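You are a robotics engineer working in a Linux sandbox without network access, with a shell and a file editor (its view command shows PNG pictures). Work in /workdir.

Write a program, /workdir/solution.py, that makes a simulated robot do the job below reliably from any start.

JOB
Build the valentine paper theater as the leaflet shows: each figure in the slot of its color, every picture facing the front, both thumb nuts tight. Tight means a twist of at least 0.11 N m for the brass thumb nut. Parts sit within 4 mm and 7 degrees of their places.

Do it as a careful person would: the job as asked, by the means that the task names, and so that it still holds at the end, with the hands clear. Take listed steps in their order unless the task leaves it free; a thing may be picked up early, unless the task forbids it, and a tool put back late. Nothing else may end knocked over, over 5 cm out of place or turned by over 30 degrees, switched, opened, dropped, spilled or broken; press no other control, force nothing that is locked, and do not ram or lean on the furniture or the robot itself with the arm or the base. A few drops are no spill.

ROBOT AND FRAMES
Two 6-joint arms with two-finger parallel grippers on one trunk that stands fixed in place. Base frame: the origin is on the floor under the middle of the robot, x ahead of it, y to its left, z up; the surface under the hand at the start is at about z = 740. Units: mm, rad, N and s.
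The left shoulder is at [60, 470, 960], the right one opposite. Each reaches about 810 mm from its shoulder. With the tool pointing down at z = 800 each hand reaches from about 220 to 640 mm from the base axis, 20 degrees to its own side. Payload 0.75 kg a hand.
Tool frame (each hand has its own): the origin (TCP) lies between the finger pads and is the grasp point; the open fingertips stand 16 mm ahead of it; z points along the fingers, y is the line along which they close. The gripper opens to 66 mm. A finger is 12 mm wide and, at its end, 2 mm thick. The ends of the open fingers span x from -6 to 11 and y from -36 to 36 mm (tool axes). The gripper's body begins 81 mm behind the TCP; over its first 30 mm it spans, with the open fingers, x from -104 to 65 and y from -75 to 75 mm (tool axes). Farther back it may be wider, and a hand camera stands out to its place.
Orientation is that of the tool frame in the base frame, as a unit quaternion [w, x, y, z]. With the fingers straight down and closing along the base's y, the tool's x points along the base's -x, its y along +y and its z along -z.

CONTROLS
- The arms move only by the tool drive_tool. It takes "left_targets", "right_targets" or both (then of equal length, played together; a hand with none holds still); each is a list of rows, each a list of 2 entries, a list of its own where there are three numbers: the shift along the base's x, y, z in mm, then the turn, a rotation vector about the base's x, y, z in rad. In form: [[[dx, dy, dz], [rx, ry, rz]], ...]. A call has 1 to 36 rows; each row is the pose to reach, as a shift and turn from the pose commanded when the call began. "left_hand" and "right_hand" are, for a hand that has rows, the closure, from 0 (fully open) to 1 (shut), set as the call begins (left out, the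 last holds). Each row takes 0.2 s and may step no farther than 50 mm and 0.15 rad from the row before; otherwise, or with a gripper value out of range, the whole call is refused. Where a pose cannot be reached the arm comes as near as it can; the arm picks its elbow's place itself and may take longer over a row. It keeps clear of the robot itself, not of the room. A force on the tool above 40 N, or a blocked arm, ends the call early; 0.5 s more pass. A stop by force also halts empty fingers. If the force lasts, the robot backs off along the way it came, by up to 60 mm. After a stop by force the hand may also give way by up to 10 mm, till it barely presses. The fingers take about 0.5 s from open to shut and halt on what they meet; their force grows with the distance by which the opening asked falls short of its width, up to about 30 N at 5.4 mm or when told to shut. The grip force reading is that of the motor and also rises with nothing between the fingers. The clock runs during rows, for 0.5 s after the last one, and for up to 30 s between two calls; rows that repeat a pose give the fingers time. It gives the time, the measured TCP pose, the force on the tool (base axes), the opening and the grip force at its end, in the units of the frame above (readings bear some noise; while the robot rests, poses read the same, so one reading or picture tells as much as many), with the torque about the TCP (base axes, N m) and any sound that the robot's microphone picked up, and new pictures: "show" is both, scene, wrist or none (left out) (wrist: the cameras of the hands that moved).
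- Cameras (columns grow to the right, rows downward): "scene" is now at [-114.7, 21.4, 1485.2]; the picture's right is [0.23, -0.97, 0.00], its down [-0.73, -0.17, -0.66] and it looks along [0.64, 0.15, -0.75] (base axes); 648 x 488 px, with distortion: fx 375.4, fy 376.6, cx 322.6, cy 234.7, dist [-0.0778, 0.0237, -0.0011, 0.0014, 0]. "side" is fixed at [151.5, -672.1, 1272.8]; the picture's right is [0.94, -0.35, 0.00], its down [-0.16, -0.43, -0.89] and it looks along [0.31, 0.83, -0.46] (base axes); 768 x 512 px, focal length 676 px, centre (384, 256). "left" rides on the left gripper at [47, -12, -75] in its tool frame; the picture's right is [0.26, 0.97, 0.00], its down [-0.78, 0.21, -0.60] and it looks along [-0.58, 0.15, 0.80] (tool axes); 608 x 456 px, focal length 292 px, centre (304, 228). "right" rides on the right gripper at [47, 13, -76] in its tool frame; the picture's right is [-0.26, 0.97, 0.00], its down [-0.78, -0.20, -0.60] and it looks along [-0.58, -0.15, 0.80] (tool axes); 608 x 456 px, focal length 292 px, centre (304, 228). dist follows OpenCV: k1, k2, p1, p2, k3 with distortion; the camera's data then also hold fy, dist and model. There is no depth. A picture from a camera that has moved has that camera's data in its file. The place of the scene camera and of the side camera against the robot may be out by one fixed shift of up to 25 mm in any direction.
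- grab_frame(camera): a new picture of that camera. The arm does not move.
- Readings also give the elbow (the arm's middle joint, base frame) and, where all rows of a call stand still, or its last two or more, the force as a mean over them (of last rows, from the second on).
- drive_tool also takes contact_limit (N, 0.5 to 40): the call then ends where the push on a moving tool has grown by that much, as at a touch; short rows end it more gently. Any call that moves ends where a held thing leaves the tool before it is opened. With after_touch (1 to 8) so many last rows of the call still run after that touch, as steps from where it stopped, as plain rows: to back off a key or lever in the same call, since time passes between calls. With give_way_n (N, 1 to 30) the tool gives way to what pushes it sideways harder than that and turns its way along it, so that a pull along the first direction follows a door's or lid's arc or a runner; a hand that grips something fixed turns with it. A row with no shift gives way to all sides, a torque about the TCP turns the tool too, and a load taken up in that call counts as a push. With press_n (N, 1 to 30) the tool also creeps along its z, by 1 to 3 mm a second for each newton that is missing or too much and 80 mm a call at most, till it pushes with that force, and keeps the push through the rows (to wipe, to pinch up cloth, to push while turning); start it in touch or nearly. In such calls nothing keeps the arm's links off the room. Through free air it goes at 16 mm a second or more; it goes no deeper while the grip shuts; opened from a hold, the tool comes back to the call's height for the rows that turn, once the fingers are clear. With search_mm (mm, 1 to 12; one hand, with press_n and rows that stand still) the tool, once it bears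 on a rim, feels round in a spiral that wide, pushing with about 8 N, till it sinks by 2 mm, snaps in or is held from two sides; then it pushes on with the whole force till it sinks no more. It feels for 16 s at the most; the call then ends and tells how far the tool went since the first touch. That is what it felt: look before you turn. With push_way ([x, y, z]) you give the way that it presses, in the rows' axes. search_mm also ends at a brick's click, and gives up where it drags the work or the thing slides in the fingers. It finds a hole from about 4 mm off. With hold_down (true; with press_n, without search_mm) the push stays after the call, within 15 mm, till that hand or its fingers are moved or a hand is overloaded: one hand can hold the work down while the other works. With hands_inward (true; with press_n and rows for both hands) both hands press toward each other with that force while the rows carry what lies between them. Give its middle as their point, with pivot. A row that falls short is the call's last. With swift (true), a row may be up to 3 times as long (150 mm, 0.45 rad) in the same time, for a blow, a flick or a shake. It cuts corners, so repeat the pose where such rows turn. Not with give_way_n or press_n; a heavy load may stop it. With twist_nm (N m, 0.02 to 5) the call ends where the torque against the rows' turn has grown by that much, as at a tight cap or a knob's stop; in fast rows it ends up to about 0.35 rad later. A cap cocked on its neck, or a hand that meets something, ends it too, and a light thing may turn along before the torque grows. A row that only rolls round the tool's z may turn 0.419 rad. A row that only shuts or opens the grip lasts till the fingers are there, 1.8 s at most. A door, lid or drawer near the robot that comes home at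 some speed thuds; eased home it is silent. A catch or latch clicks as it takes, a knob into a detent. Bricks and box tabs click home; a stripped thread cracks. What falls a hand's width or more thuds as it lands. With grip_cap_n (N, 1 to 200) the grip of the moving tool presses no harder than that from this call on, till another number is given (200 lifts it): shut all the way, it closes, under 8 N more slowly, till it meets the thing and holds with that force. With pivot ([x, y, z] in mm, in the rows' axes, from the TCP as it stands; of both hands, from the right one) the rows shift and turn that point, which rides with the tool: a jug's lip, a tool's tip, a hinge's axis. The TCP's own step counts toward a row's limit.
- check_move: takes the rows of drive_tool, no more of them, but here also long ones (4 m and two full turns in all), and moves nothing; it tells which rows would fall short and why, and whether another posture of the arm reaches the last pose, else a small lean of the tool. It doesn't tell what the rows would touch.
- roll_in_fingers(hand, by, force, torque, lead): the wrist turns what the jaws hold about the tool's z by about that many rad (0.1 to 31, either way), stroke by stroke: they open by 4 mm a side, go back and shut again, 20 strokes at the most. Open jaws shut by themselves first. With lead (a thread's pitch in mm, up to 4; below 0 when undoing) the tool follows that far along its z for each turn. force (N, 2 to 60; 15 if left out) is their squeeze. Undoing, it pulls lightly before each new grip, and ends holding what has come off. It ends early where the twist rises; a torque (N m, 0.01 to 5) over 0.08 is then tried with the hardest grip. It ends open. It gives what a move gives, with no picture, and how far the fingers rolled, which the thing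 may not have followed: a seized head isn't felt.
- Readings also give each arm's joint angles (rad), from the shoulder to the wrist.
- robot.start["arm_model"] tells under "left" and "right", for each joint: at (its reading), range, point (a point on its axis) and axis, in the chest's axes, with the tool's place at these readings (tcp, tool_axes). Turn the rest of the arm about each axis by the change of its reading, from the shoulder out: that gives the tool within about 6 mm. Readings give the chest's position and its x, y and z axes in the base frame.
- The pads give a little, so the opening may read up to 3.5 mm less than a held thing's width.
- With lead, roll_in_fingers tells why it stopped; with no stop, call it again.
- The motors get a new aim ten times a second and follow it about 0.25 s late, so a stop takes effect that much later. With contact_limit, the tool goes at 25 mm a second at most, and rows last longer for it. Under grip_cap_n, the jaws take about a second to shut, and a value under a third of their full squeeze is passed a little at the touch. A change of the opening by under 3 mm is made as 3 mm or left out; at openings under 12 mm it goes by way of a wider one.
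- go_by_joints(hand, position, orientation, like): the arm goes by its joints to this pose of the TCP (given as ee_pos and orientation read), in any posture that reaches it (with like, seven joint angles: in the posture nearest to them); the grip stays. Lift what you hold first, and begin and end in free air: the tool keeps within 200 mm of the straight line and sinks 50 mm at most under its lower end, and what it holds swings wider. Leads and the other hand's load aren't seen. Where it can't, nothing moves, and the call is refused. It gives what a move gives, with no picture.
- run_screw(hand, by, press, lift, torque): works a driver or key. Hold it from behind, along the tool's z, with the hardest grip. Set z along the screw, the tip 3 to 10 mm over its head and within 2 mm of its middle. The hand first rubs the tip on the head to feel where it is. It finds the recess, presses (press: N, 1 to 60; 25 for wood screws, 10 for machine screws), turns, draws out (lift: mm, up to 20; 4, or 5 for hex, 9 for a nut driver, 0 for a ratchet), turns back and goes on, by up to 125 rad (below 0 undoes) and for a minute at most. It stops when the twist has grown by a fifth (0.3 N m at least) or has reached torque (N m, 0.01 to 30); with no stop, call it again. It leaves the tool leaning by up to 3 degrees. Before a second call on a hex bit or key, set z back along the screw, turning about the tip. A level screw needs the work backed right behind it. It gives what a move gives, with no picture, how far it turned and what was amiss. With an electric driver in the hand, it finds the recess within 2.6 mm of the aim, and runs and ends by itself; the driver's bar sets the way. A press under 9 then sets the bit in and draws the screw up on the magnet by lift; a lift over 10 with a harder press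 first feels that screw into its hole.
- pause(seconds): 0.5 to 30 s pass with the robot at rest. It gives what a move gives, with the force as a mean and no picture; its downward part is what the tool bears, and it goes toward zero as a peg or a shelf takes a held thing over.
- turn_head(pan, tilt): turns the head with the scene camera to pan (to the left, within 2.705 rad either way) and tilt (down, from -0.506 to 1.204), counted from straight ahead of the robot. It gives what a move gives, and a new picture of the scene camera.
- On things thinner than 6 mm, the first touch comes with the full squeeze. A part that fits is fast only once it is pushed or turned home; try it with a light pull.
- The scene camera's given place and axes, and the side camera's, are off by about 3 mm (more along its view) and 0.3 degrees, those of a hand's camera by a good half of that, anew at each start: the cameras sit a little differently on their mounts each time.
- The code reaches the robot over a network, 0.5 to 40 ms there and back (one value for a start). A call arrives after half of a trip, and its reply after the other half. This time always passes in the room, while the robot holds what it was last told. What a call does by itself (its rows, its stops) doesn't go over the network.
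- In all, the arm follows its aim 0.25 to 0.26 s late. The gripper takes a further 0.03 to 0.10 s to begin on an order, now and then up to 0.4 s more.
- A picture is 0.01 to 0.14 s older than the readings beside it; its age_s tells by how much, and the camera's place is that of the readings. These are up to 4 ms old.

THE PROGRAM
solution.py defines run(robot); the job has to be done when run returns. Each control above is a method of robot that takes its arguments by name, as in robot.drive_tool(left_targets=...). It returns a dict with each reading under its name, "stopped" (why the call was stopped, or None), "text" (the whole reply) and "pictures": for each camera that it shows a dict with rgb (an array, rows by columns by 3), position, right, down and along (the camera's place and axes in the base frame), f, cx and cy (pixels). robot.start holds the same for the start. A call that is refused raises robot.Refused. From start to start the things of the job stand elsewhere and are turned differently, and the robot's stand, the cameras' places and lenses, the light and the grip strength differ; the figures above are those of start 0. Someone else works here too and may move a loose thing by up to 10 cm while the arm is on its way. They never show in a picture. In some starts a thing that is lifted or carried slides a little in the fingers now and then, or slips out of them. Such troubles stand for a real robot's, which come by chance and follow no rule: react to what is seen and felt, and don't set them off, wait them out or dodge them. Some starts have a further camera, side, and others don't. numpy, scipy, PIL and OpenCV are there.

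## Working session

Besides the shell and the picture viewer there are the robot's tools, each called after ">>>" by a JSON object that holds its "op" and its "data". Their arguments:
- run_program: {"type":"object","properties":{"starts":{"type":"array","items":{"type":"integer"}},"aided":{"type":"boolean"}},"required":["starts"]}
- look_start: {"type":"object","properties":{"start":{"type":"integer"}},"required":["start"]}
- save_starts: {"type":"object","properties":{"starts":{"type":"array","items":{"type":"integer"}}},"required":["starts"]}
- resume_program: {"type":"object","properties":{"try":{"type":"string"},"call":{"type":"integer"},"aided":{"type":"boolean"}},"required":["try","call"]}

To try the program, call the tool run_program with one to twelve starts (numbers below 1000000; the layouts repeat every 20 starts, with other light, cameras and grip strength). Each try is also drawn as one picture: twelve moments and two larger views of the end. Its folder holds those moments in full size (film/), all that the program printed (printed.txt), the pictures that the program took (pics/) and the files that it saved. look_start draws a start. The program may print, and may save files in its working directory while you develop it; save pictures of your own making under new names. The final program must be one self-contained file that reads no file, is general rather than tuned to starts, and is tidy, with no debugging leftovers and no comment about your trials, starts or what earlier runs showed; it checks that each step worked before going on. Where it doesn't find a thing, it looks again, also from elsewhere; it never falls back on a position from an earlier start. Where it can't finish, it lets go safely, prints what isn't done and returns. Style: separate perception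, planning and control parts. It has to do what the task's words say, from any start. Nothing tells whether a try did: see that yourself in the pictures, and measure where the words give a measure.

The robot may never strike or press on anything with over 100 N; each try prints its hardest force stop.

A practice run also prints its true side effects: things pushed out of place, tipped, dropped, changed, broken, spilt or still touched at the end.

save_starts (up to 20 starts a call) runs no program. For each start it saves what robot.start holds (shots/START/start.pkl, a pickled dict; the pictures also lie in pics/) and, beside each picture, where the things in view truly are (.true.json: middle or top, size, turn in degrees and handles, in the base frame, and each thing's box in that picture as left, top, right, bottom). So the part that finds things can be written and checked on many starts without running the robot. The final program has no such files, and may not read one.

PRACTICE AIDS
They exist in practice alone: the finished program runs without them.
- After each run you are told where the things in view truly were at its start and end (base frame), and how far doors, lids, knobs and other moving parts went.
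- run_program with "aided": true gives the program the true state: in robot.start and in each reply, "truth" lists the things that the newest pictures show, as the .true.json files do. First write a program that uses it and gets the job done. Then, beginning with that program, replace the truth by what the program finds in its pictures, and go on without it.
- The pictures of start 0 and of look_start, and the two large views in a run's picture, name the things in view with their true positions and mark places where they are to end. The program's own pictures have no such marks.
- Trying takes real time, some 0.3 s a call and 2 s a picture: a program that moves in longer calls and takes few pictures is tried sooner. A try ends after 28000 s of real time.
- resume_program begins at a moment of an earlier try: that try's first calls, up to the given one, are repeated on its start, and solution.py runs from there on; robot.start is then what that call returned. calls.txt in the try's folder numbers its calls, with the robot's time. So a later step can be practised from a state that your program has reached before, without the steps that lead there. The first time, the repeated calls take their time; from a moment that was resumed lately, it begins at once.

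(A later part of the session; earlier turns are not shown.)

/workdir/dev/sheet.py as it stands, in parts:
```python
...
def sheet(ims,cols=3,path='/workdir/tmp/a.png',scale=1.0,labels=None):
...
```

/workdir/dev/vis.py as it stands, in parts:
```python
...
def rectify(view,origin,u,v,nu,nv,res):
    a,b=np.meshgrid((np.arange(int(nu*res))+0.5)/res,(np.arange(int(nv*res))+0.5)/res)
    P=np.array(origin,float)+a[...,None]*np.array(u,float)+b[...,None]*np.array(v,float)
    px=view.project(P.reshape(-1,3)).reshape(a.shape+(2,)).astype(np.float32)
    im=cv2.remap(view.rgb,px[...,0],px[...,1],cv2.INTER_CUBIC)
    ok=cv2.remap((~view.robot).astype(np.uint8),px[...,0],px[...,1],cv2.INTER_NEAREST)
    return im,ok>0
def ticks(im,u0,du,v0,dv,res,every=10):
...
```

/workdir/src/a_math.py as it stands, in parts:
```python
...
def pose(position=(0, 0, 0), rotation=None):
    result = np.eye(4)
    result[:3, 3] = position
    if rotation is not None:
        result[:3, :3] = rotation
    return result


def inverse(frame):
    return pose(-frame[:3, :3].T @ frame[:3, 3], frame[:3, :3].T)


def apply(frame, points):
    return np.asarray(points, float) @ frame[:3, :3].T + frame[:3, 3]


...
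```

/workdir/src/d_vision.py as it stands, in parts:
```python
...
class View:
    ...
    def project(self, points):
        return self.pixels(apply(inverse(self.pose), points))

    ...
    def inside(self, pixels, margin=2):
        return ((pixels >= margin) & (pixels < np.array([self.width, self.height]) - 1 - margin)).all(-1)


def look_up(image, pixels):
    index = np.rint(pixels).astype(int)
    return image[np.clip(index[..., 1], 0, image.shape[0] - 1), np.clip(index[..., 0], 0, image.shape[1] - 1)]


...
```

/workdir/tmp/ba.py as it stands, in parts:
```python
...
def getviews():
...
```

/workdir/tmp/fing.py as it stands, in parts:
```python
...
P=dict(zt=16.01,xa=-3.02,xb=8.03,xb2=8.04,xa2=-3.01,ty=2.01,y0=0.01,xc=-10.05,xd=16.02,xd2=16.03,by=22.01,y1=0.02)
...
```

View /workdir/start0/pics/000_scene.png

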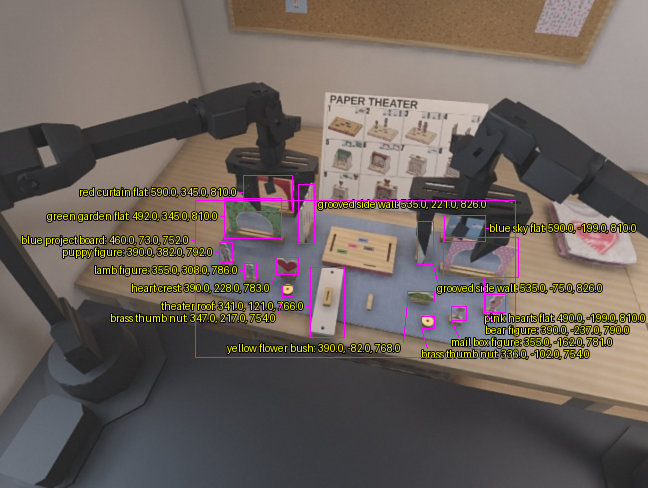

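View /workdir/start0/pics/000_side.png

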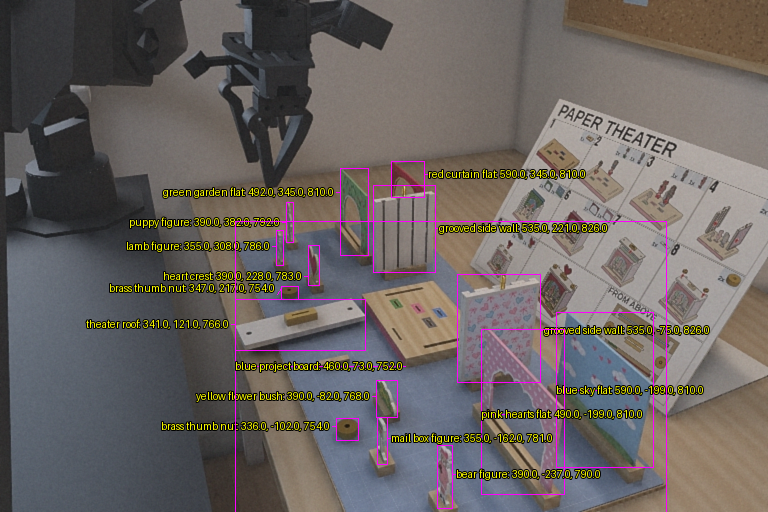

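```bash
cd /workdir; cat tmp/fing.py; cat tmp/lag.py; cat dev/sheet.py; cat dev/e4.py; ls shots/0 shots/0/pics; python3 -c "
import pickle;P=pickle.load(open('tmp/P.pkl','rb'));print({k:round(float(v),1) for k,v in P.items()})"
```

```text
exec(open("tmp/t1.py").read().split("\nif __name__")[0])
from xp import R_of
P=dict(zt=16.01,xa=-3.02,xb=8.03,xb2=8.04,xa2=-3.01,ty=2.01,y0=0.01,xc=-10.05,xd=16.02,xd2=16.03,by=22.01,y1=0.02)
def build(P,w):
    g=type('G',(),P); s=Shape(); Z=-22
    for m in(1,-1):
        t=np.array([(g.xa,g.y0,g.zt),(g.xb,g.y0,g.zt),(g.xb2,g.ty,g.zt),(g.xa2,g.ty,g.zt)]); b=np.array([(g.xc,g.y1,Z),(g.xd,g.y1,Z),(g.xd2,g.by,Z),(g.xc,g.by,Z)])
        for a in(t,b): a[:,1]=m*(a[:,1]+w/2)
        if m<0: t=t[::-1]; b=b[::-1]
        s.face(t,(30,30,30))
        for k in range(4):
            n=(k+1)%4; s.face([b[k],b[n],t[n],t[k]],(30,30,30),edges=[False,True,True,True])
    return Body(s.finish(),pose())
views=[]
def add(r,h,key):
    v=View(r['pictures'][h]); T=pose(r[h+'_ee_pos'],R_of(r[h+'_orientation'])); v.pose=inverse(T)@v.given; v.robot[:]=False; v.w=r[h+'_gripper_width']; v.key=key; views.append(v)
for s in range(20):
    d=pickle.load(open(f'shots/{s}/start.pkl','rb'))
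    for h in('left','right'): add(d,h,(s,h))
L=pickle.load(open('runs/006_start4/log.pkl','rb'))
for r in L[42:]:
    h=r['cmd'][0]
    if h in r.get('pictures',{}) and r[h+'_gripper_width']>9: add(r,h,(4,h))
keys=list(P); cams=sorted({v.key for v in views}); C={}; C0={}
for c in cams: C[c]=step(np.mean([as_six(v.pose) for v in views if v.key==c],0)); C0[c]=C[c].copy()
for it,reach in enumerate((14,10,8,6,4,3,3,2,2,2)):
    n=len(keys); N=n+6*len(cams); H=np.zeros((N,N)); g=np.zeros(N); H[:n,:n]=np.eye(n)*0.3; A=[]; ims=[]
    for v in views:
        v.pose=C[v.key]; b=build(P,v.w); E=Edges(v,Drawing(v,[b]),[b],reach,2); J=np.zeros((len(E.pixel),N)); o=n+6*cams.index(v.key)
        J[:,o:o+6]=-E.slopes(v.pose,np.ones(len(E.pixel))); G=E.slopes(b.pose,np.ones(len(E.pixel)))[:,:3]
        for ki,k in enumerate(keys): J[:,ki]=(G*((build({**P,k:P[k]+1e-6},v.w).shape.samples-b.shape.samples)[E.index,:3]/1e-6)).sum(1)
        wd=reach/2.5; bel=E.strength*np.exp(-0.5*(E.offset/wd)**2); bel/=bel.sum(1,keepdims=True)+0.08; w=bel.sum(1); e=(bel*E.offset).sum(1)/(w+1e-9)
        H+=J.T@(J*w[:,None]); g+=J.T@(w*e); A.append((w.mean(),np.sqrt((w*e*e).sum()/w.sum())))
        if len(ims)<4 or v.key[0]==4 and v.key[1]=='right' and v.w<60: ims.append(overlay(v,E,w,2,(120,110,480,330),False))
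    for i,c in enumerate(cams):
        o=n+6*i; W=np.diag([1/4]*3+[1/0.003**2]*3); H[o:o+6,o:o+6]+=W; g[o:o+6]+=W@as_six(inverse(C[c])@C0[c])
    d=np.linalg.solve(H,g)
    for k,x in zip(keys,d): P[k]+=x
    for i,c in enumerate(cams): C[c]=C[c]@step(d[n+6*i:n+6*i+6])
    print(it,np.mean(A,0))
print({k:round(float(x),2) for k,x in P.items()})
for h in('left','right'):
    D=np.array([C[c][:3,3]-C0[c][:3,3] for c in cams if c[1]==h]); print(h,D.mean(0),D.std(0),D[18],np.mean([C[c][:3,3] for c in cams if c[1]==h],0),np.std([turn_vector(inverse(C[c])@C0[c]) for c in cams if c[1]==h],0)*1000)
sheet(ims[2:8],2,scale=0.8)
import sys; sys.path.insert(0,'dev')
from xp import *; from kin import *; from kin import _r
from scipy.optimize import least_squares
def feats(h,q):
    m=-SIDE[h]; R=_r(2,m*q[0]); o=np.zeros(3); ax=[R[:,2]*m]; pts=[o]
    ax.append(R[:,1]); pts.append(o); R=R@_r(1,q[1]); e=R@UP; ax.append(R[:,1]); pts.append(e)
    R=R@_r(1,q[2]-np.pi/2); w=e+R[:,0]*300; ax.append(R[:,0]*m); pts.append(w); R=R@_r(0,m*q[3]); ax.append(R[:,1]); pts.append(w); R=R@_r(1,q[4]); ax.append(R[:,0]*m); pts.append(w); R=R@_r(0,m*q[5])
    masses=[(1,0.8,e*0.75),(2,0.75,(e+w)/2),(5,0.8,w+R@[70,0,10])]
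    return np.array([sum(mm*9.81e-3*np.cross(c-pts[j],[0,0,-1])@ax[j] for lk,mm,c in masses if lk>=j) for j in range(6)])
for run in('005_start18','005_start38'):
  L=pickle.load(open(f'runs/{run}/log.pkl','rb'))
  for h in('right','left'):
    rs=[r for r in L[1:] if r['cmd'][0]==h]
    Q=np.array([six(r,h) for r in rs]); G=np.array([feats(h,q) for q in Q])[1:]
    D=[]
    for a,b in zip(rs,rs[1:]):
        pa,Ra=a['cmd'][1:]; pb,Rb=b['cmd'][1:]; w=Rot.from_matrix(Rb@Ra.T).as_rotvec()
        qs=[ik(h,pa+(pb-pa)*t,Rot.from_rotvec(w*t).as_matrix()@Ra)[0] for t in np.linspace(0,1,20)]
        s=np.zeros(6)
        for d in np.diff(qs,axis=0): s=np.clip(s+d/(np.array([5,15,9,4,4,4])*1e-3),-1,1)
        D.append(s)
    D=np.array(D)
    def res(x):
        QC=np.array([ik(h,r['cmd'][1]+x[:3],r['cmd'][2]@Rot.from_rotvec(x[3:6]*1e-3).as_matrix())[0] for r in rs[1:]])
        return np.r_[((Q[1:]-QC)*1e3-G*x[6:12]+D*x[12:18]).ravel(),x[6:12]*0.05]
    s=least_squares(res,np.zeros(18),loss='soft_l1',f_scale=2)
    print(run[-2:],h,'init',s.x[:6].round(1),'sag',s.x[6:12].round(1),'fr',s.x[12:].round(1),'rms',s.fun[:-6].reshape(-1,6).std(0).round(1),np.round(Rot.from_matrix(R_of(L[0][h+'_orientation']).T@DOWN).as_rotvec()*1e3))
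print(G[:4])
import pickle,numpy as np,cv2
def sheet(ims,cols=3,path='/workdir/tmp/a.png',scale=1.0,labels=None):
    out=[]
    for i,im in enumerate(ims):
        im=np.ascontiguousarray(im)
        if scale!=1: im=cv2.resize(im,None,fx=scale,fy=scale,interpolation=cv2.INTER_AREA if scale<1 else cv2.INTER_CUBIC)
        else: im=im.copy()
        if labels is not None: cv2.putText(im,str(labels[i]),(3,16),0,0.55,(255,255,0),2)
        out.append(im)
    h=max(i.shape[0] for i in out); w=max(i.shape[1] for i in out)
    rows=(len(out)+cols-1)//cols
    W=np.zeros((rows*h,cols*w,3),np.uint8)
    for i,im in enumerate(out): W[(i//cols)*h:(i//cols)*h+im.shape[0],(i%cols)*w:(i%cols)*w+im.shape[1]]=im
    cv2.imwrite(path,W[...,::-1])
def quat(R): q=Rot.from_matrix(R).as_quat(); return [q[3],q[0],q[1],q[2]]
def run(robot):
    x=X(robot); h='right'
    x.go('left',[300,300,1050],DOWN,quiet=True)
    R=lean(90,30)@rz(90)@DOWN; p=np.array([480.,-20,950])
    x.go(h,p+[-30,-30,30],R,quiet=True)
    r=robot.go_by_joints(hand=h,position=list(p),orientation=quat(R)); x.r=r; x.cmd[h]=(p,R); q0,d=ik(h,p,R)
    f=open('out.txt','w'); print(q0,d,r['text'],file=f)
    f0=np.array([5,18,18,5,7,5])*1e-3
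    seq=[0,0,2,2.1,2.2,2.3,2.4,2.5,2.6,2.6,2,1.5,1.2,1,0.8,0.6,0.5,0.4,0.3,0.2,0.1,0,-0.5,-1,-1.1,-1.2,-1.3,-2,-4,-4,-2,-1.9,-1.8,-1.7,-1.6,-1.5,-1.4,-1.3,0]
    for k,s in enumerate(seq):
        qc=q0+s*f0*[1,1,-1,1,1,1]; P,RR=fk(h,qc)
        r=x.go(h,P,RR,hold=1,quiet=True,show='wrist' if k in(2,8,13,21,26,28,34,38) else None)
        print(k,s,np.round((qc-q0)*1000,1),np.round((six(r,h)-q0)*1000,1),np.round((ik(h,r[h+'_ee_pos'],R_of(r[h+'_orientation']))[0]-q0)*1000,1),np.array(r[h+'_ee_pos'])-p,r[h+'_force'],file=f)
    for k in range(5):
        r=robot.pause(seconds=1.5); print('pause',np.round((six(r,h)-q0)*1000,1),np.array(r[h+'_ee_pos'])-p,file=f)
    for hh,s in (('right',-1),('left',1)):
        for c in (0,0.25,0.5,0.7,0.85,0.95,1.0):
            r=x.go(hh,[440,s*150,1000],lean(-s*20,25)@DOWN,show='wrist',quiet=True,hold=4,**{hh+'_hand':c}); print(hh,c,r[hh+'_gripper_width'],r[hh+'_grip_force'],file=f)
        x.go(hh,[300,s*300,1050],DOWN,quiet=True)
    x.save()
shots/0:
pics
start.pkl

shots/0/pics:
000_left.json
000_left.png
000_left.true.json
000_right.json
000_right.png
000_right.true.json
000_scene.json
000_scene.png
000_scene.true.json
000_side.json
000_side.png
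000_side.true.json
{'sx': 40.9, 'stage_l': 172.0, 'stage_w': 115.8, 'fs_w': 19.0, 'fs_l': 27.9, 'fs_top': 761.6, 'hs_l': 35.8, 'bs_l': 41.7, 'fl_w': 19.0, 'fl_l': 150.4, 'fl_top': 764.6, 'ws_w': 21.8, 'ws_l': 71.6, 'ws_top': 762.8, 'wall_top': 882.3, 'wall_bot': 763.4, 'wall_y': 148.0, 'wall_t': 12.0, 'wall_l': 96.0, 'gr_w': 3.3, 'gr_d': 5.0, 'gr1': 12.0, 'gr2': 36.0, 'stud_d': 4.7, 'stud_y': 2.3, 'stud_top': 899.8, 'flat_top': 868.9, 'flat_l': 138.6, 'roof_top': 763.8, 'roof_bot': 756.0, 'roof_l': 172.1, 'roof_w': 52.0, 'blk_l': 43.8, 'blk_w': 15.8, 'blk_top': 775.8, 'hs': 24.8, 'hole_y': 73.5, 'hole_d': 7.8, 'nut_d': 24.8, 'nut_top': 759.8, 'nut_h': 6.1, 'slot_l': 16.5, 'slot_w': 3.1, 'wslot_l': 60.4, 'wslot_w': 6.1, 'wslot_y': 71.0, 'cx': 4.1, 'gx': -19.9, 'gy': 43.0, 'py': 20.0, 'bx': 28.1, 'by': -2.0, 'bushx': -47.9, 'bushy': -30.0, 'bush_l': 30.7, 'pa_l': 25.9, 'pa_w': 12.9, 'bl': 717.8, 'bw': 318.1, 'st_sl': 3.9, 'f1x': -105.0, 'f1y': 235.0, 'f2x': -70.0, 'f2y': 310.0, 'f3x': -70.0, 'f3y': 155.0, 'a1x': 30.0, 'a2x': 130.0, 'ay': 272.0, 'wx': 75.0, 'n1x': -113.0, 'n1y': 144.0, 'n2x': -132.9, 'n2y': -167.1, 'roof_x': -100.0}
```

```bash
cd /workdir; export OMP_NUM_THREADS=1 OPENBLAS_NUM_THREADS=1; cat > tmp/t5.py <<'EOF'
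exec(open('tmp/ba.py').read().split("\nif __name__")[0])
views=getviews()
figs=dict(mail=(-105,-235),lamb=(-105,235),bear=(-70,-310),puppy=(-70,310),heart=(-70,155),bush=(-70,-155))
ims=[];lab=[]
for n,(x,y) in figs.items():
    c=apply(B,[x-1.5,y,790]); sc=[]
    for v in views:
        d=v.pose[:3,3]-c; px=v.project(np.array([c+[0,0,-30],c+[0,0,35]]))
        if v.inside(px,5).all() and not look_up(v.robot,px).any() and (inverse(v.pose)@np.r_[c,1])[2]>0: sc.append((-d[0]/np.linalg.norm(d)**2*292,v))
    sc.sort(key=lambda s:-s[0]); print(n,[(round(s,2),v.key[1]) for s,v in sc[:4]])
    for s,v in sc[:2]:
        w=64 if n in('heart','bush') else 40
        im,ok=rectify(v,apply(B,[x-1.5,y+w/2,836]),(0,-1,0),(0,0,-1),w,88,5)
        ims.append(ticks(im,w/2,-1,84,-1,5)); lab.append(n)
W=np.concatenate([np.concatenate(ims[0::2],1),np.concatenate(ims[1::2],1)],0)
cv2.imwrite('tmp/a.png',W[...,::-1])
EOF
rm -f tmp/a.png; python3 tmp/t5.py
```

```text
mail [(np.float64(1.25), 21), (np.float64(1.23), 21), (np.float64(1.18), 20), (np.float64(1.16), 20)]
lamb [(np.float64(1.24), 44), (np.float64(1.19), 44), (np.float64(1.17), 43), (np.float64(1.05), 45)]
bear [(np.float64(1.14), 20), (np.float64(1.13), 20), (np.float64(0.86), 19), (np.float64(0.84), 19)]
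puppy [(np.float64(1.13), 43), (np.float64(1.11), 43), (np.float64(0.95), 44), (np.float64(0.86), 42)]
heart [(np.float64(1.35), 45), (np.float64(1.34), 45), (np.float64(0.36), 39), (np.float64(0.36), 39)]
bush [(np.float64(1.36), 22), (np.float64(1.36), 22), (np.float64(0.37), 16), (np.float64(0.36), 16)]
```

View /workdir/tmp/a.png

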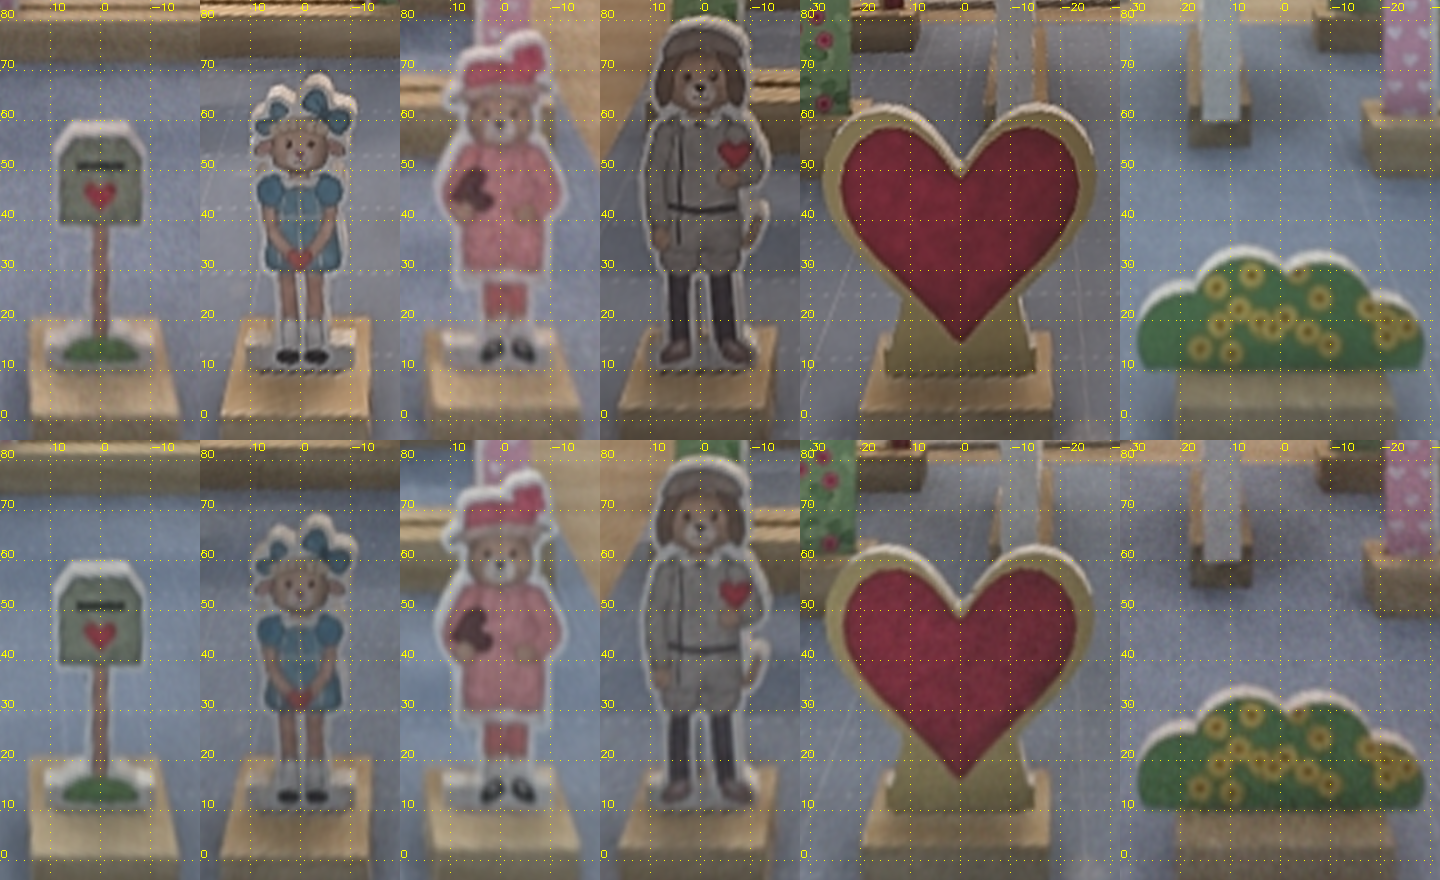

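```bash
cd /workdir; export OMP_NUM_THREADS=1 OPENBLAS_NUM_THREADS=1; cat > tmp/t5.py <<'EOF'
exec(open('tmp/ba.py').read().split("\nif __name")[0])
views=getviews()
figs=dict(pink=(30,-272),blue=(130,-272),green=(30,272),red=(130,272))
ims=[];lab=[]
for n,(x,y) in figs.items():
    c=apply(B,[x-1.5,y,810]); sc=[]
    for v in views:
        d=v.pose[:3,3]-c; px=v.project(np.array([c+[0,a,b] for a in(-60,0,60) for b in(-40,55)]))
        if v.inside(px,5).all() and not look_up(v.robot,px).any() and (inverse(v.pose)@np.r_[c,1])[2]>0: sc.append((-d[0]/np.linalg.norm(d)**2*292*(1 if x<100 else d[2]/np.linalg.norm(d)),v))
    sc.sort(key=lambda s:-s[0]); print(n,[(round(s,2),v.key[1]) for s,v in sc[:4]])
    for s,v in sc[:1]:
        w=150
        im,ok=rectify(v,apply(B,[x-1.5,y+w/2,875]),(0,-1,0),(0,0,-1),w,128,3.5)
        ims.append(ticks(im,w/2,-1,124,-1,3.5)); lab.append(n)
sheet(ims,2)
EOF
rm -f tmp/a.png; python3 tmp/t5.py
```

```text
pink [(np.float64(0.96), 20), (np.float64(0.96), 20), (np.float64(0.95), 19), (np.float64(0.94), 19)]
blue [(np.float64(0.52), 18), (np.float64(0.52), 18), (np.float64(0.37), 16), (np.float64(0.37), 16)]
green [(np.float64(0.97), 43), (np.float64(0.96), 42), (np.float64(0.95), 43), (np.float64(0.93), 42)]
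red [(np.float64(0.53), 41), (np.float64(0.52), 41), (np.float64(0.37), 39), (np.float64(0.36), 39)]
```

View /workdir/tmp/a.png

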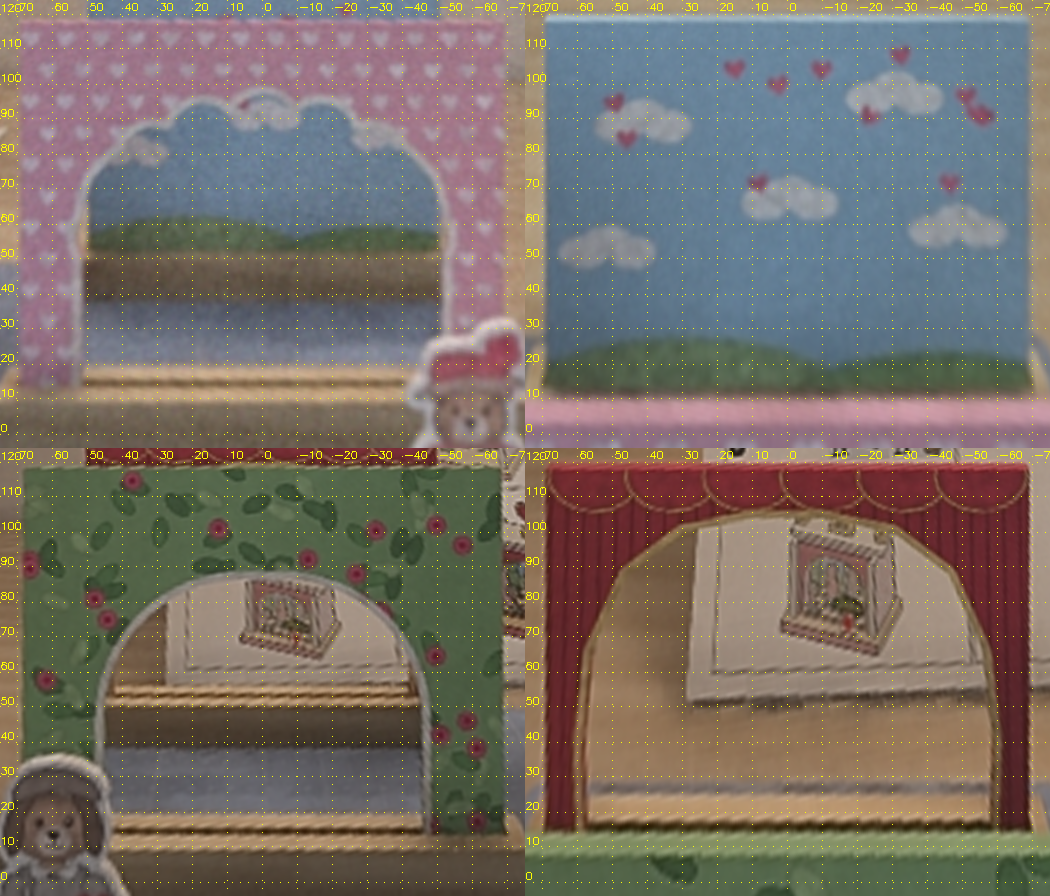

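```bash
cd /workdir; python3 - <<'EOF'
import pickle,json
d=pickle.load(open('shots/0/start.pkl','rb'))
print(d.keys())
for h in('left','right'):
    m=d['arm_model'][h]
    print(json.dumps(m)[:1500])
print({k:v for k,v in d['pictures']['left'].items() if k!='rgb'})
print({k:v for k,v in d['pictures']['scene'].items() if k!='rgb'})
L=pickle.load(open('runs/006_start4/log.pkl','rb'))
print(L[5]['text'])
print(json.load(open('shots/0/pics/000_scene.true.json')))
EOF
```

```text
dict_keys(['stopped', 'text', 'time', 'left_ee_pos', 'left_orientation', 'left_force', 'left_ft_torque', 'left_gripper_width', 'left_grip_force', 'left_joint angles', 'left_elbow', 'right_ee_pos', 'right_orientation', 'right_force', 'right_ft_torque', 'right_gripper_width', 'right_grip_force', 'right_joint angles', 'right_elbow', 'chest position', 'chest axes', 'head pan, tilt', 'pictures', 'arm_model'])
{"at": [0.7025, 0.11729, 0.0, 1.56923, 0.00192, 1.47568, 0.69935], "range": [[-3.05433, 3.05433], [-1.81514, 1.22173], [0.0, 0.0], [0.03491, 3.10669], [-3.05433, 3.05433], [-1.8326, 2.19911], [-3.05433, 3.05433]], "point": [[60.0, 470.0, -48.0], [60.0, 470.0, 0.0], [60.0, 470.0, 0.0], [131.9, 409.1, 291.0], [283.5, 280.7, 267.9], [359.3, 216.6, 256.4], [357.6, 217.8, 151.6]], "axis": [[0.0, 0.0, -1.0], [0.6462, 0.7632, 0.0], [0.0, 0.0, 0.0], [0.6462, 0.7632, 0.0], [-0.7581, 0.6418, 0.1154], [0.646, 0.7633, -0.0018], [0.0169, -0.0119, 0.9998]], "slides": [false, false, false, false, false, false, false], "tcp": [356.0, 218.9, 56.7], "tool_axes": [[-0.9999, 0.0022, 0.0162], [0.0024, 0.9999, 0.0119], [-0.0161, 0.0119, -0.9998]]}
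{"at": [1.06692, 0.35657, 0.0, 1.05732, -0.00035, 1.7483, 1.06099], "range": [[-3.05433, 3.05433], [-1.81514, 1.22173], [0.0, 0.0], [0.03491, 3.10669], [-3.05433, 3.05433], [-1.8326, 2.19911], [-3.05433, 3.05433]], "point": [[60.0, -470.0, -48.1], [60.0, -470.0, 0.0], [60.0, -470.0, 0.0], [137.5, -329.4, 260.4], [232.9, -156.4, 291.6], [280.6, -69.9, 307.2], [279.5, -71.8, 202.5]], "axis": [[0.0, 0.0, 1.0], [-0.8757, 0.4828, 0.0], [0.0, 0.0, 0.0], [-0.8757, 0.4828, 0.0], [0.4769, 0.865, 0.1563], [-0.8757, 0.4828, -0.0003], [-0.0097, -0.0181, -0.9998]], "slides": [false, false, false, false, false, false, false], "tcp": [278.7, -73.6, 107.5], "tool_axes": [[-0.9999, -0.005, 0.009], [-0.0052, 0.9998, -0.0181], [-0.0089, -0.0181, -0.9998]]}
{'position': array([ 310.2,  206.1, 1093.1]), 'right': array([-0.2523,  0.9676,  0.0174]), 'down': array([0.786 , 0.1943, 0.587 ]), 'along': array([ 0.5646,  0.1618, -0.8094]), 'f': 292.2, 'cx': 304.0, 'cy': 228.0, 'age_s': 0.097}
{'position': array([-114.7,   21.4, 1485.2]), 'right': array([ 0.2268, -0.974 ,  0.    ]), 'down': array([-0.731 , -0.1702, -0.6608]), 'along': array([ 0.6436,  0.1498, -0.7506]), 'f': 375.4, 'cx': 322.6, 'cy': 234.7, 'fy': 376.6, 'dist': array([-0.0778,  0.0237, -0.0011,  0.0014,  0.    ]), 'model': 'radial', 'age_s': 0.123}
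time: 10.0
left_ee_pos: [298.9, 296.3, 1051.2]
left_orientation: [-0.001, 0.001, 1.0, -0.002]
left_force: [2.5, -2.2, 1.4]
left_ft_torque: [-0.02, -0.04, 0.01]
left_gripper_width: 66.0
left_grip_force: 0.1
left_joint angles: [0.625, -0.211, 0.0, 1.831, 0.005, 1.52, 0.623]
left_elbow: [55.9, 472.9, 1265.9]
right_ee_pos: [475.7, -16.2, 927.6]
right_orientation: [0.161, -0.684, 0.686, 0.188]
right_force: [-8.0, -8.1, -0.8]
right_ft_torque: [-0.06, -0.14, 0.0]
right_gripper_width: 66.0
right_grip_force: 0.1
right_joint angles: [0.703, 0.792, 0.0, 0.864, 0.428, 1.208, -0.963]
right_elbow: [255.1, -304.8, 1128.0]
right joints allow a turn about the tool's z of: [4.014, -2.094]
chest position: [-0.1, 0.0, 959.9]
chest axes: [[1.0, 0.0, 0.0], [0.0, 1.0, 0.0], [0.0, 0.0, 1.0]]
head pan, tilt: [0.086, 0.805]
{'time_s': 0.0, 'things': [{'name': 'grooved side wall', 'centre': [535.0, 221.0, 826.0], 'size': [12.0, 96.0, 149.0], 'yaw': -90.0, 'tilt': 0, 'foot_top_z': [751.0, 900.0], 'box': [298, 184, 314, 243]}, {'name': 'grooved side wall', 'centre': [535.0, -75.0, 826.0], 'size': [12.0, 96.0, 149.0], 'yaw': 90.0, 'tilt': 0, 'foot_top_z': [751.0, 900.0], 'box': [417, 221, 433, 264]}, {'name': 'blue sky flat', 'centre': [590.0, -199.0, 810.0], 'size': [139.0, 3.0, 118.0], 'yaw': -90.0, 'tilt': 0, 'foot_top_z': [751.0, 869.0], 'box': [444, 215, 485, 241]}, {'name': 'green garden flat', 'centre': [492.0, 345.0, 810.0], 'size': [139.0, 3.0, 118.0], 'yaw': -90.0, 'tilt': 2, 'foot_top_z': [751.0, 869.0], 'box': [224, 198, 281, 238]}, {'name': 'pink hearts flat', 'centre': [490.0, -199.0, 810.0], 'size': [139.0, 3.0, 118.0], 'yaw': -90.0, 'tilt': 0, 'foot_top_z': [751.0, 869.0], 'box': [443, 237, 518, 277]}, {'name': 'red curtain flat', 'centre': [590.0, 345.0, 810.0], 'size': [139.0, 3.0,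 118.0], 'yaw': -90.0, 'tilt': 0, 'foot_top_z': [751.0, 869.0], 'box': [243, 175, 292, 211]}, {'name': 'bear figure', 'centre': [390.0, -237.0, 790.0], 'size': [27.0, 3.0, 77.0], 'yaw': -90.0, 'tilt': 0, 'foot_top_z': [752.0, 829.0], 'box': [485, 294, 505, 312]}, {'name': 'puppy figure', 'centre': [390.0, 382.0, 792.0], 'size': [26.0, 3.0, 80.0], 'yaw': -90.0, 'tilt': 0, 'foot_top_z': [752.0, 832.0], 'box': [219, 242, 232, 262]}, {'name': 'lamb figure', 'centre': [355.0, 308.0, 786.0], 'size': [22.0, 3.0, 67.0], 'yaw': -90.0, 'tilt': 0, 'foot_top_z': [752.0, 819.0], 'box': [244, 263, 256, 279]}, {'name': 'mail box figure', 'centre': [355.0, -162.0, 781.0], 'size': [22.0, 3.0, 58.0], 'yaw': -90.0, 'tilt': 0, 'foot_top_z': [752.0, 810.0], 'box': [451, 306, 466, 320]}, {'name': 'yellow flower bush', 'centre': [390.0, -82.0, 768.0], 'size': [58.0, 3.0, 33.0], 'yaw': -90.0, 'tilt': 0, 'foot_top_z': [752.0, 785.0], 'box': [407, 291, 434, 301]}, {'name': 'theater roof', 'centre': [341.0, 121.0, 766.0], 'size': [172.0, 52.0, 20.0], 'yaw': 4.0, 'tilt': 0, 'foot_top_z': [756.0, 776.0], 'box': [310, 267, 344, 337]}, {'name': 'heart crest', 'centre': [390.0, 228.0, 783.0], 'size': [54.0, 3.0, 62.0], 'yaw': -90.0, 'tilt': 0, 'foot_top_z': [752.0, 814.0], 'box': [276, 257, 298, 274]}, {'name': 'brass thumb nut', 'centre': [347.0, 217.0, 754.0], 'size': [25.0, 25.0, 12.0], 'yaw': -45.0, 'tilt': 0, 'foot_top_z': [748.0, 760.0], 'box': [282, 285, 293, 296]}, {'name': 'brass thumb nut', 'centre': [336.0, -102.0, 754.0], 'size': [25.0, 25.0, 12.0], 'yaw': 165.0, 'tilt': 0, 'foot_top_z': [748.0, 760.0], 'box': [421, 316, 434, 328]}, {'name': 'blue project board', 'centre': [460.0, 73.0, 752.0], 'size': [720.0, 320.0, 25.0], 'yaw': -90.0, 'tilt': 0, 'foot_top_z': [740.0, 765.0], 'box': [195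, 200, 515, 357]}]}
```

```bash
cd /workdir; python3 - <<'EOF'
import json,glob
for s in range(20):
    T=[]
    for f in glob.glob(f'shots/{s}/pics/*.true.json'): T+=json.load(open(f))['things']
    g=lambda n:{(tuple(t['centre']),t['yaw'],t['tilt']) for t in T if n in t['name']}
    lamb=list(g('lamb'))[0][0]; bx,by=lamb[0]+105,lamb[1]-235
    f=lambda n:[((c[0]-bx,c[1]-by,c[2]),y,t) for c,y,t in g(n)]
    print(s,(bx,by),'roof',f('roof'),'nuts',[c[0][:2] for c in f('nut')],'stage',f('stage'), 'side' if glob.glob(f'shots/{s}/pics/*side*') else '')
EOF
```

```text
0 (460.0, 73.0) roof [((-119.0, 48.0, 766.0), 4.0, 0)] nuts [(-113.0, 144.0), (-124.0, -175.0)] stage [] side
1 (460.0, 23.0) roof [((-129.0, 9.0, 764.0), 130.0, 11)] nuts [(-140.0, 175.0), (-130.0, -135.0)] stage [] side
2 (410.0, 23.0) roof [((-100.0, 0.0, 766.0), -90.0, 0)] nuts [(-140.0, 205.0), (-150.0, -134.0)] stage [] side
3 (460.0, 73.0) roof [((-148.0, -13.0, 761.0), 72.0, 11)] nuts [(-130.0, 135.0), (-130.0, -135.0)] stage [] side
4 (460.0, 23.0) roof [((-171.0, 12.0, 756.0), 82.0, 10)] nuts [(-126.0, -152.0), (-109.0, 161.0)] stage [] side
5 (510.0, 23.0) roof [((-120.0, 33.0, 765.0), 13.0, 11)] nuts [(-130.0, -135.0), (-140.0, 200.0)] stage [] side
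6 (560.0, -27.0) roof [((-91.0, -1.0, 766.0), -105.0, 0)] nuts [(-145.0, -179.0), (-130.0, 135.0)] stage [] side
7 (460.0, -27.0) roof [((-109.0, -4.0, 766.0), -112.0, 0)] nuts [(-146.0, -165.0), (-130.0, 135.0)] stage [] side
8 (460.0, -27.0) roof [((-100.0, 0.0, 766.0), -90.0, 0)] nuts [(-130.0, -135.0), (-130.0, 135.0)] stage [] side
9 (460.0, 73.0) roof [((-145.0, -4.0, 761.0), -94.0, 11)] nuts [(-130.0, 135.0), (-130.0, -135.0)] stage [] side
10 (510.0, 23.0) roof [((-100.0, 0.0, 766.0), -90.0, 0)] nuts [(-133.0, -182.0), (-119.0, 123.0)] stage [] side
11 (460.0, 73.0) roof [((-165.0, -5.0, 757.0), -86.0, 13)] nuts [(-126.0, 189.0), (-130.0, -135.0)] stage [] side
12 (460.0, -27.0) roof [((-100.0, 0.0, 766.0), -90.0, 0)] nuts [(-130.0, -135.0), (-130.0, 135.0)] stage [] side
13 (460.0, -27.0) roof [((-100.0, 0.0, 766.0), -90.0, 0)] nuts [(-130.0, -135.0), (-137.0, 145.0)] stage [] side
14 (510.0, 23.0) roof [((-100.0, 0.0, 766.0), -90.0, 0)] nuts [(-130.0, 135.0), (-125.0, -173.0)] stage [] side
15 (560.0, -27.0) roof [((-100.0, 0.0, 766.0), -90.0, 0)] nuts [(-135.0, 169.0), (-130.0, -135.0)] stage [] side
16 (460.0, 73.0) roof [((-100.0, 0.0, 766.0), -90.0, 0)] nuts [(-150.0, 174.0), (-137.0, -179.0)] stage [] side
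17 (560.0, 23.0) roof [((-122.0, -2.0, 763.0), 45.0, 4)] nuts [(-150.0, 125.0), (-130.0, -135.0)] stage [] side
18 (410.0, -27.0) roof [((-100.0, 0.0, 766.0), -90.0, 0)] nuts [(-113.0, 144.0), (-133.0, -167.0)] stage [] side
19 (460.0, 73.0) roof [((-119.0, 46.0, 766.0), -20.0, 0)] nuts [(-101.0, 182.0), (-121.0, -169.0)] stage [] side
```

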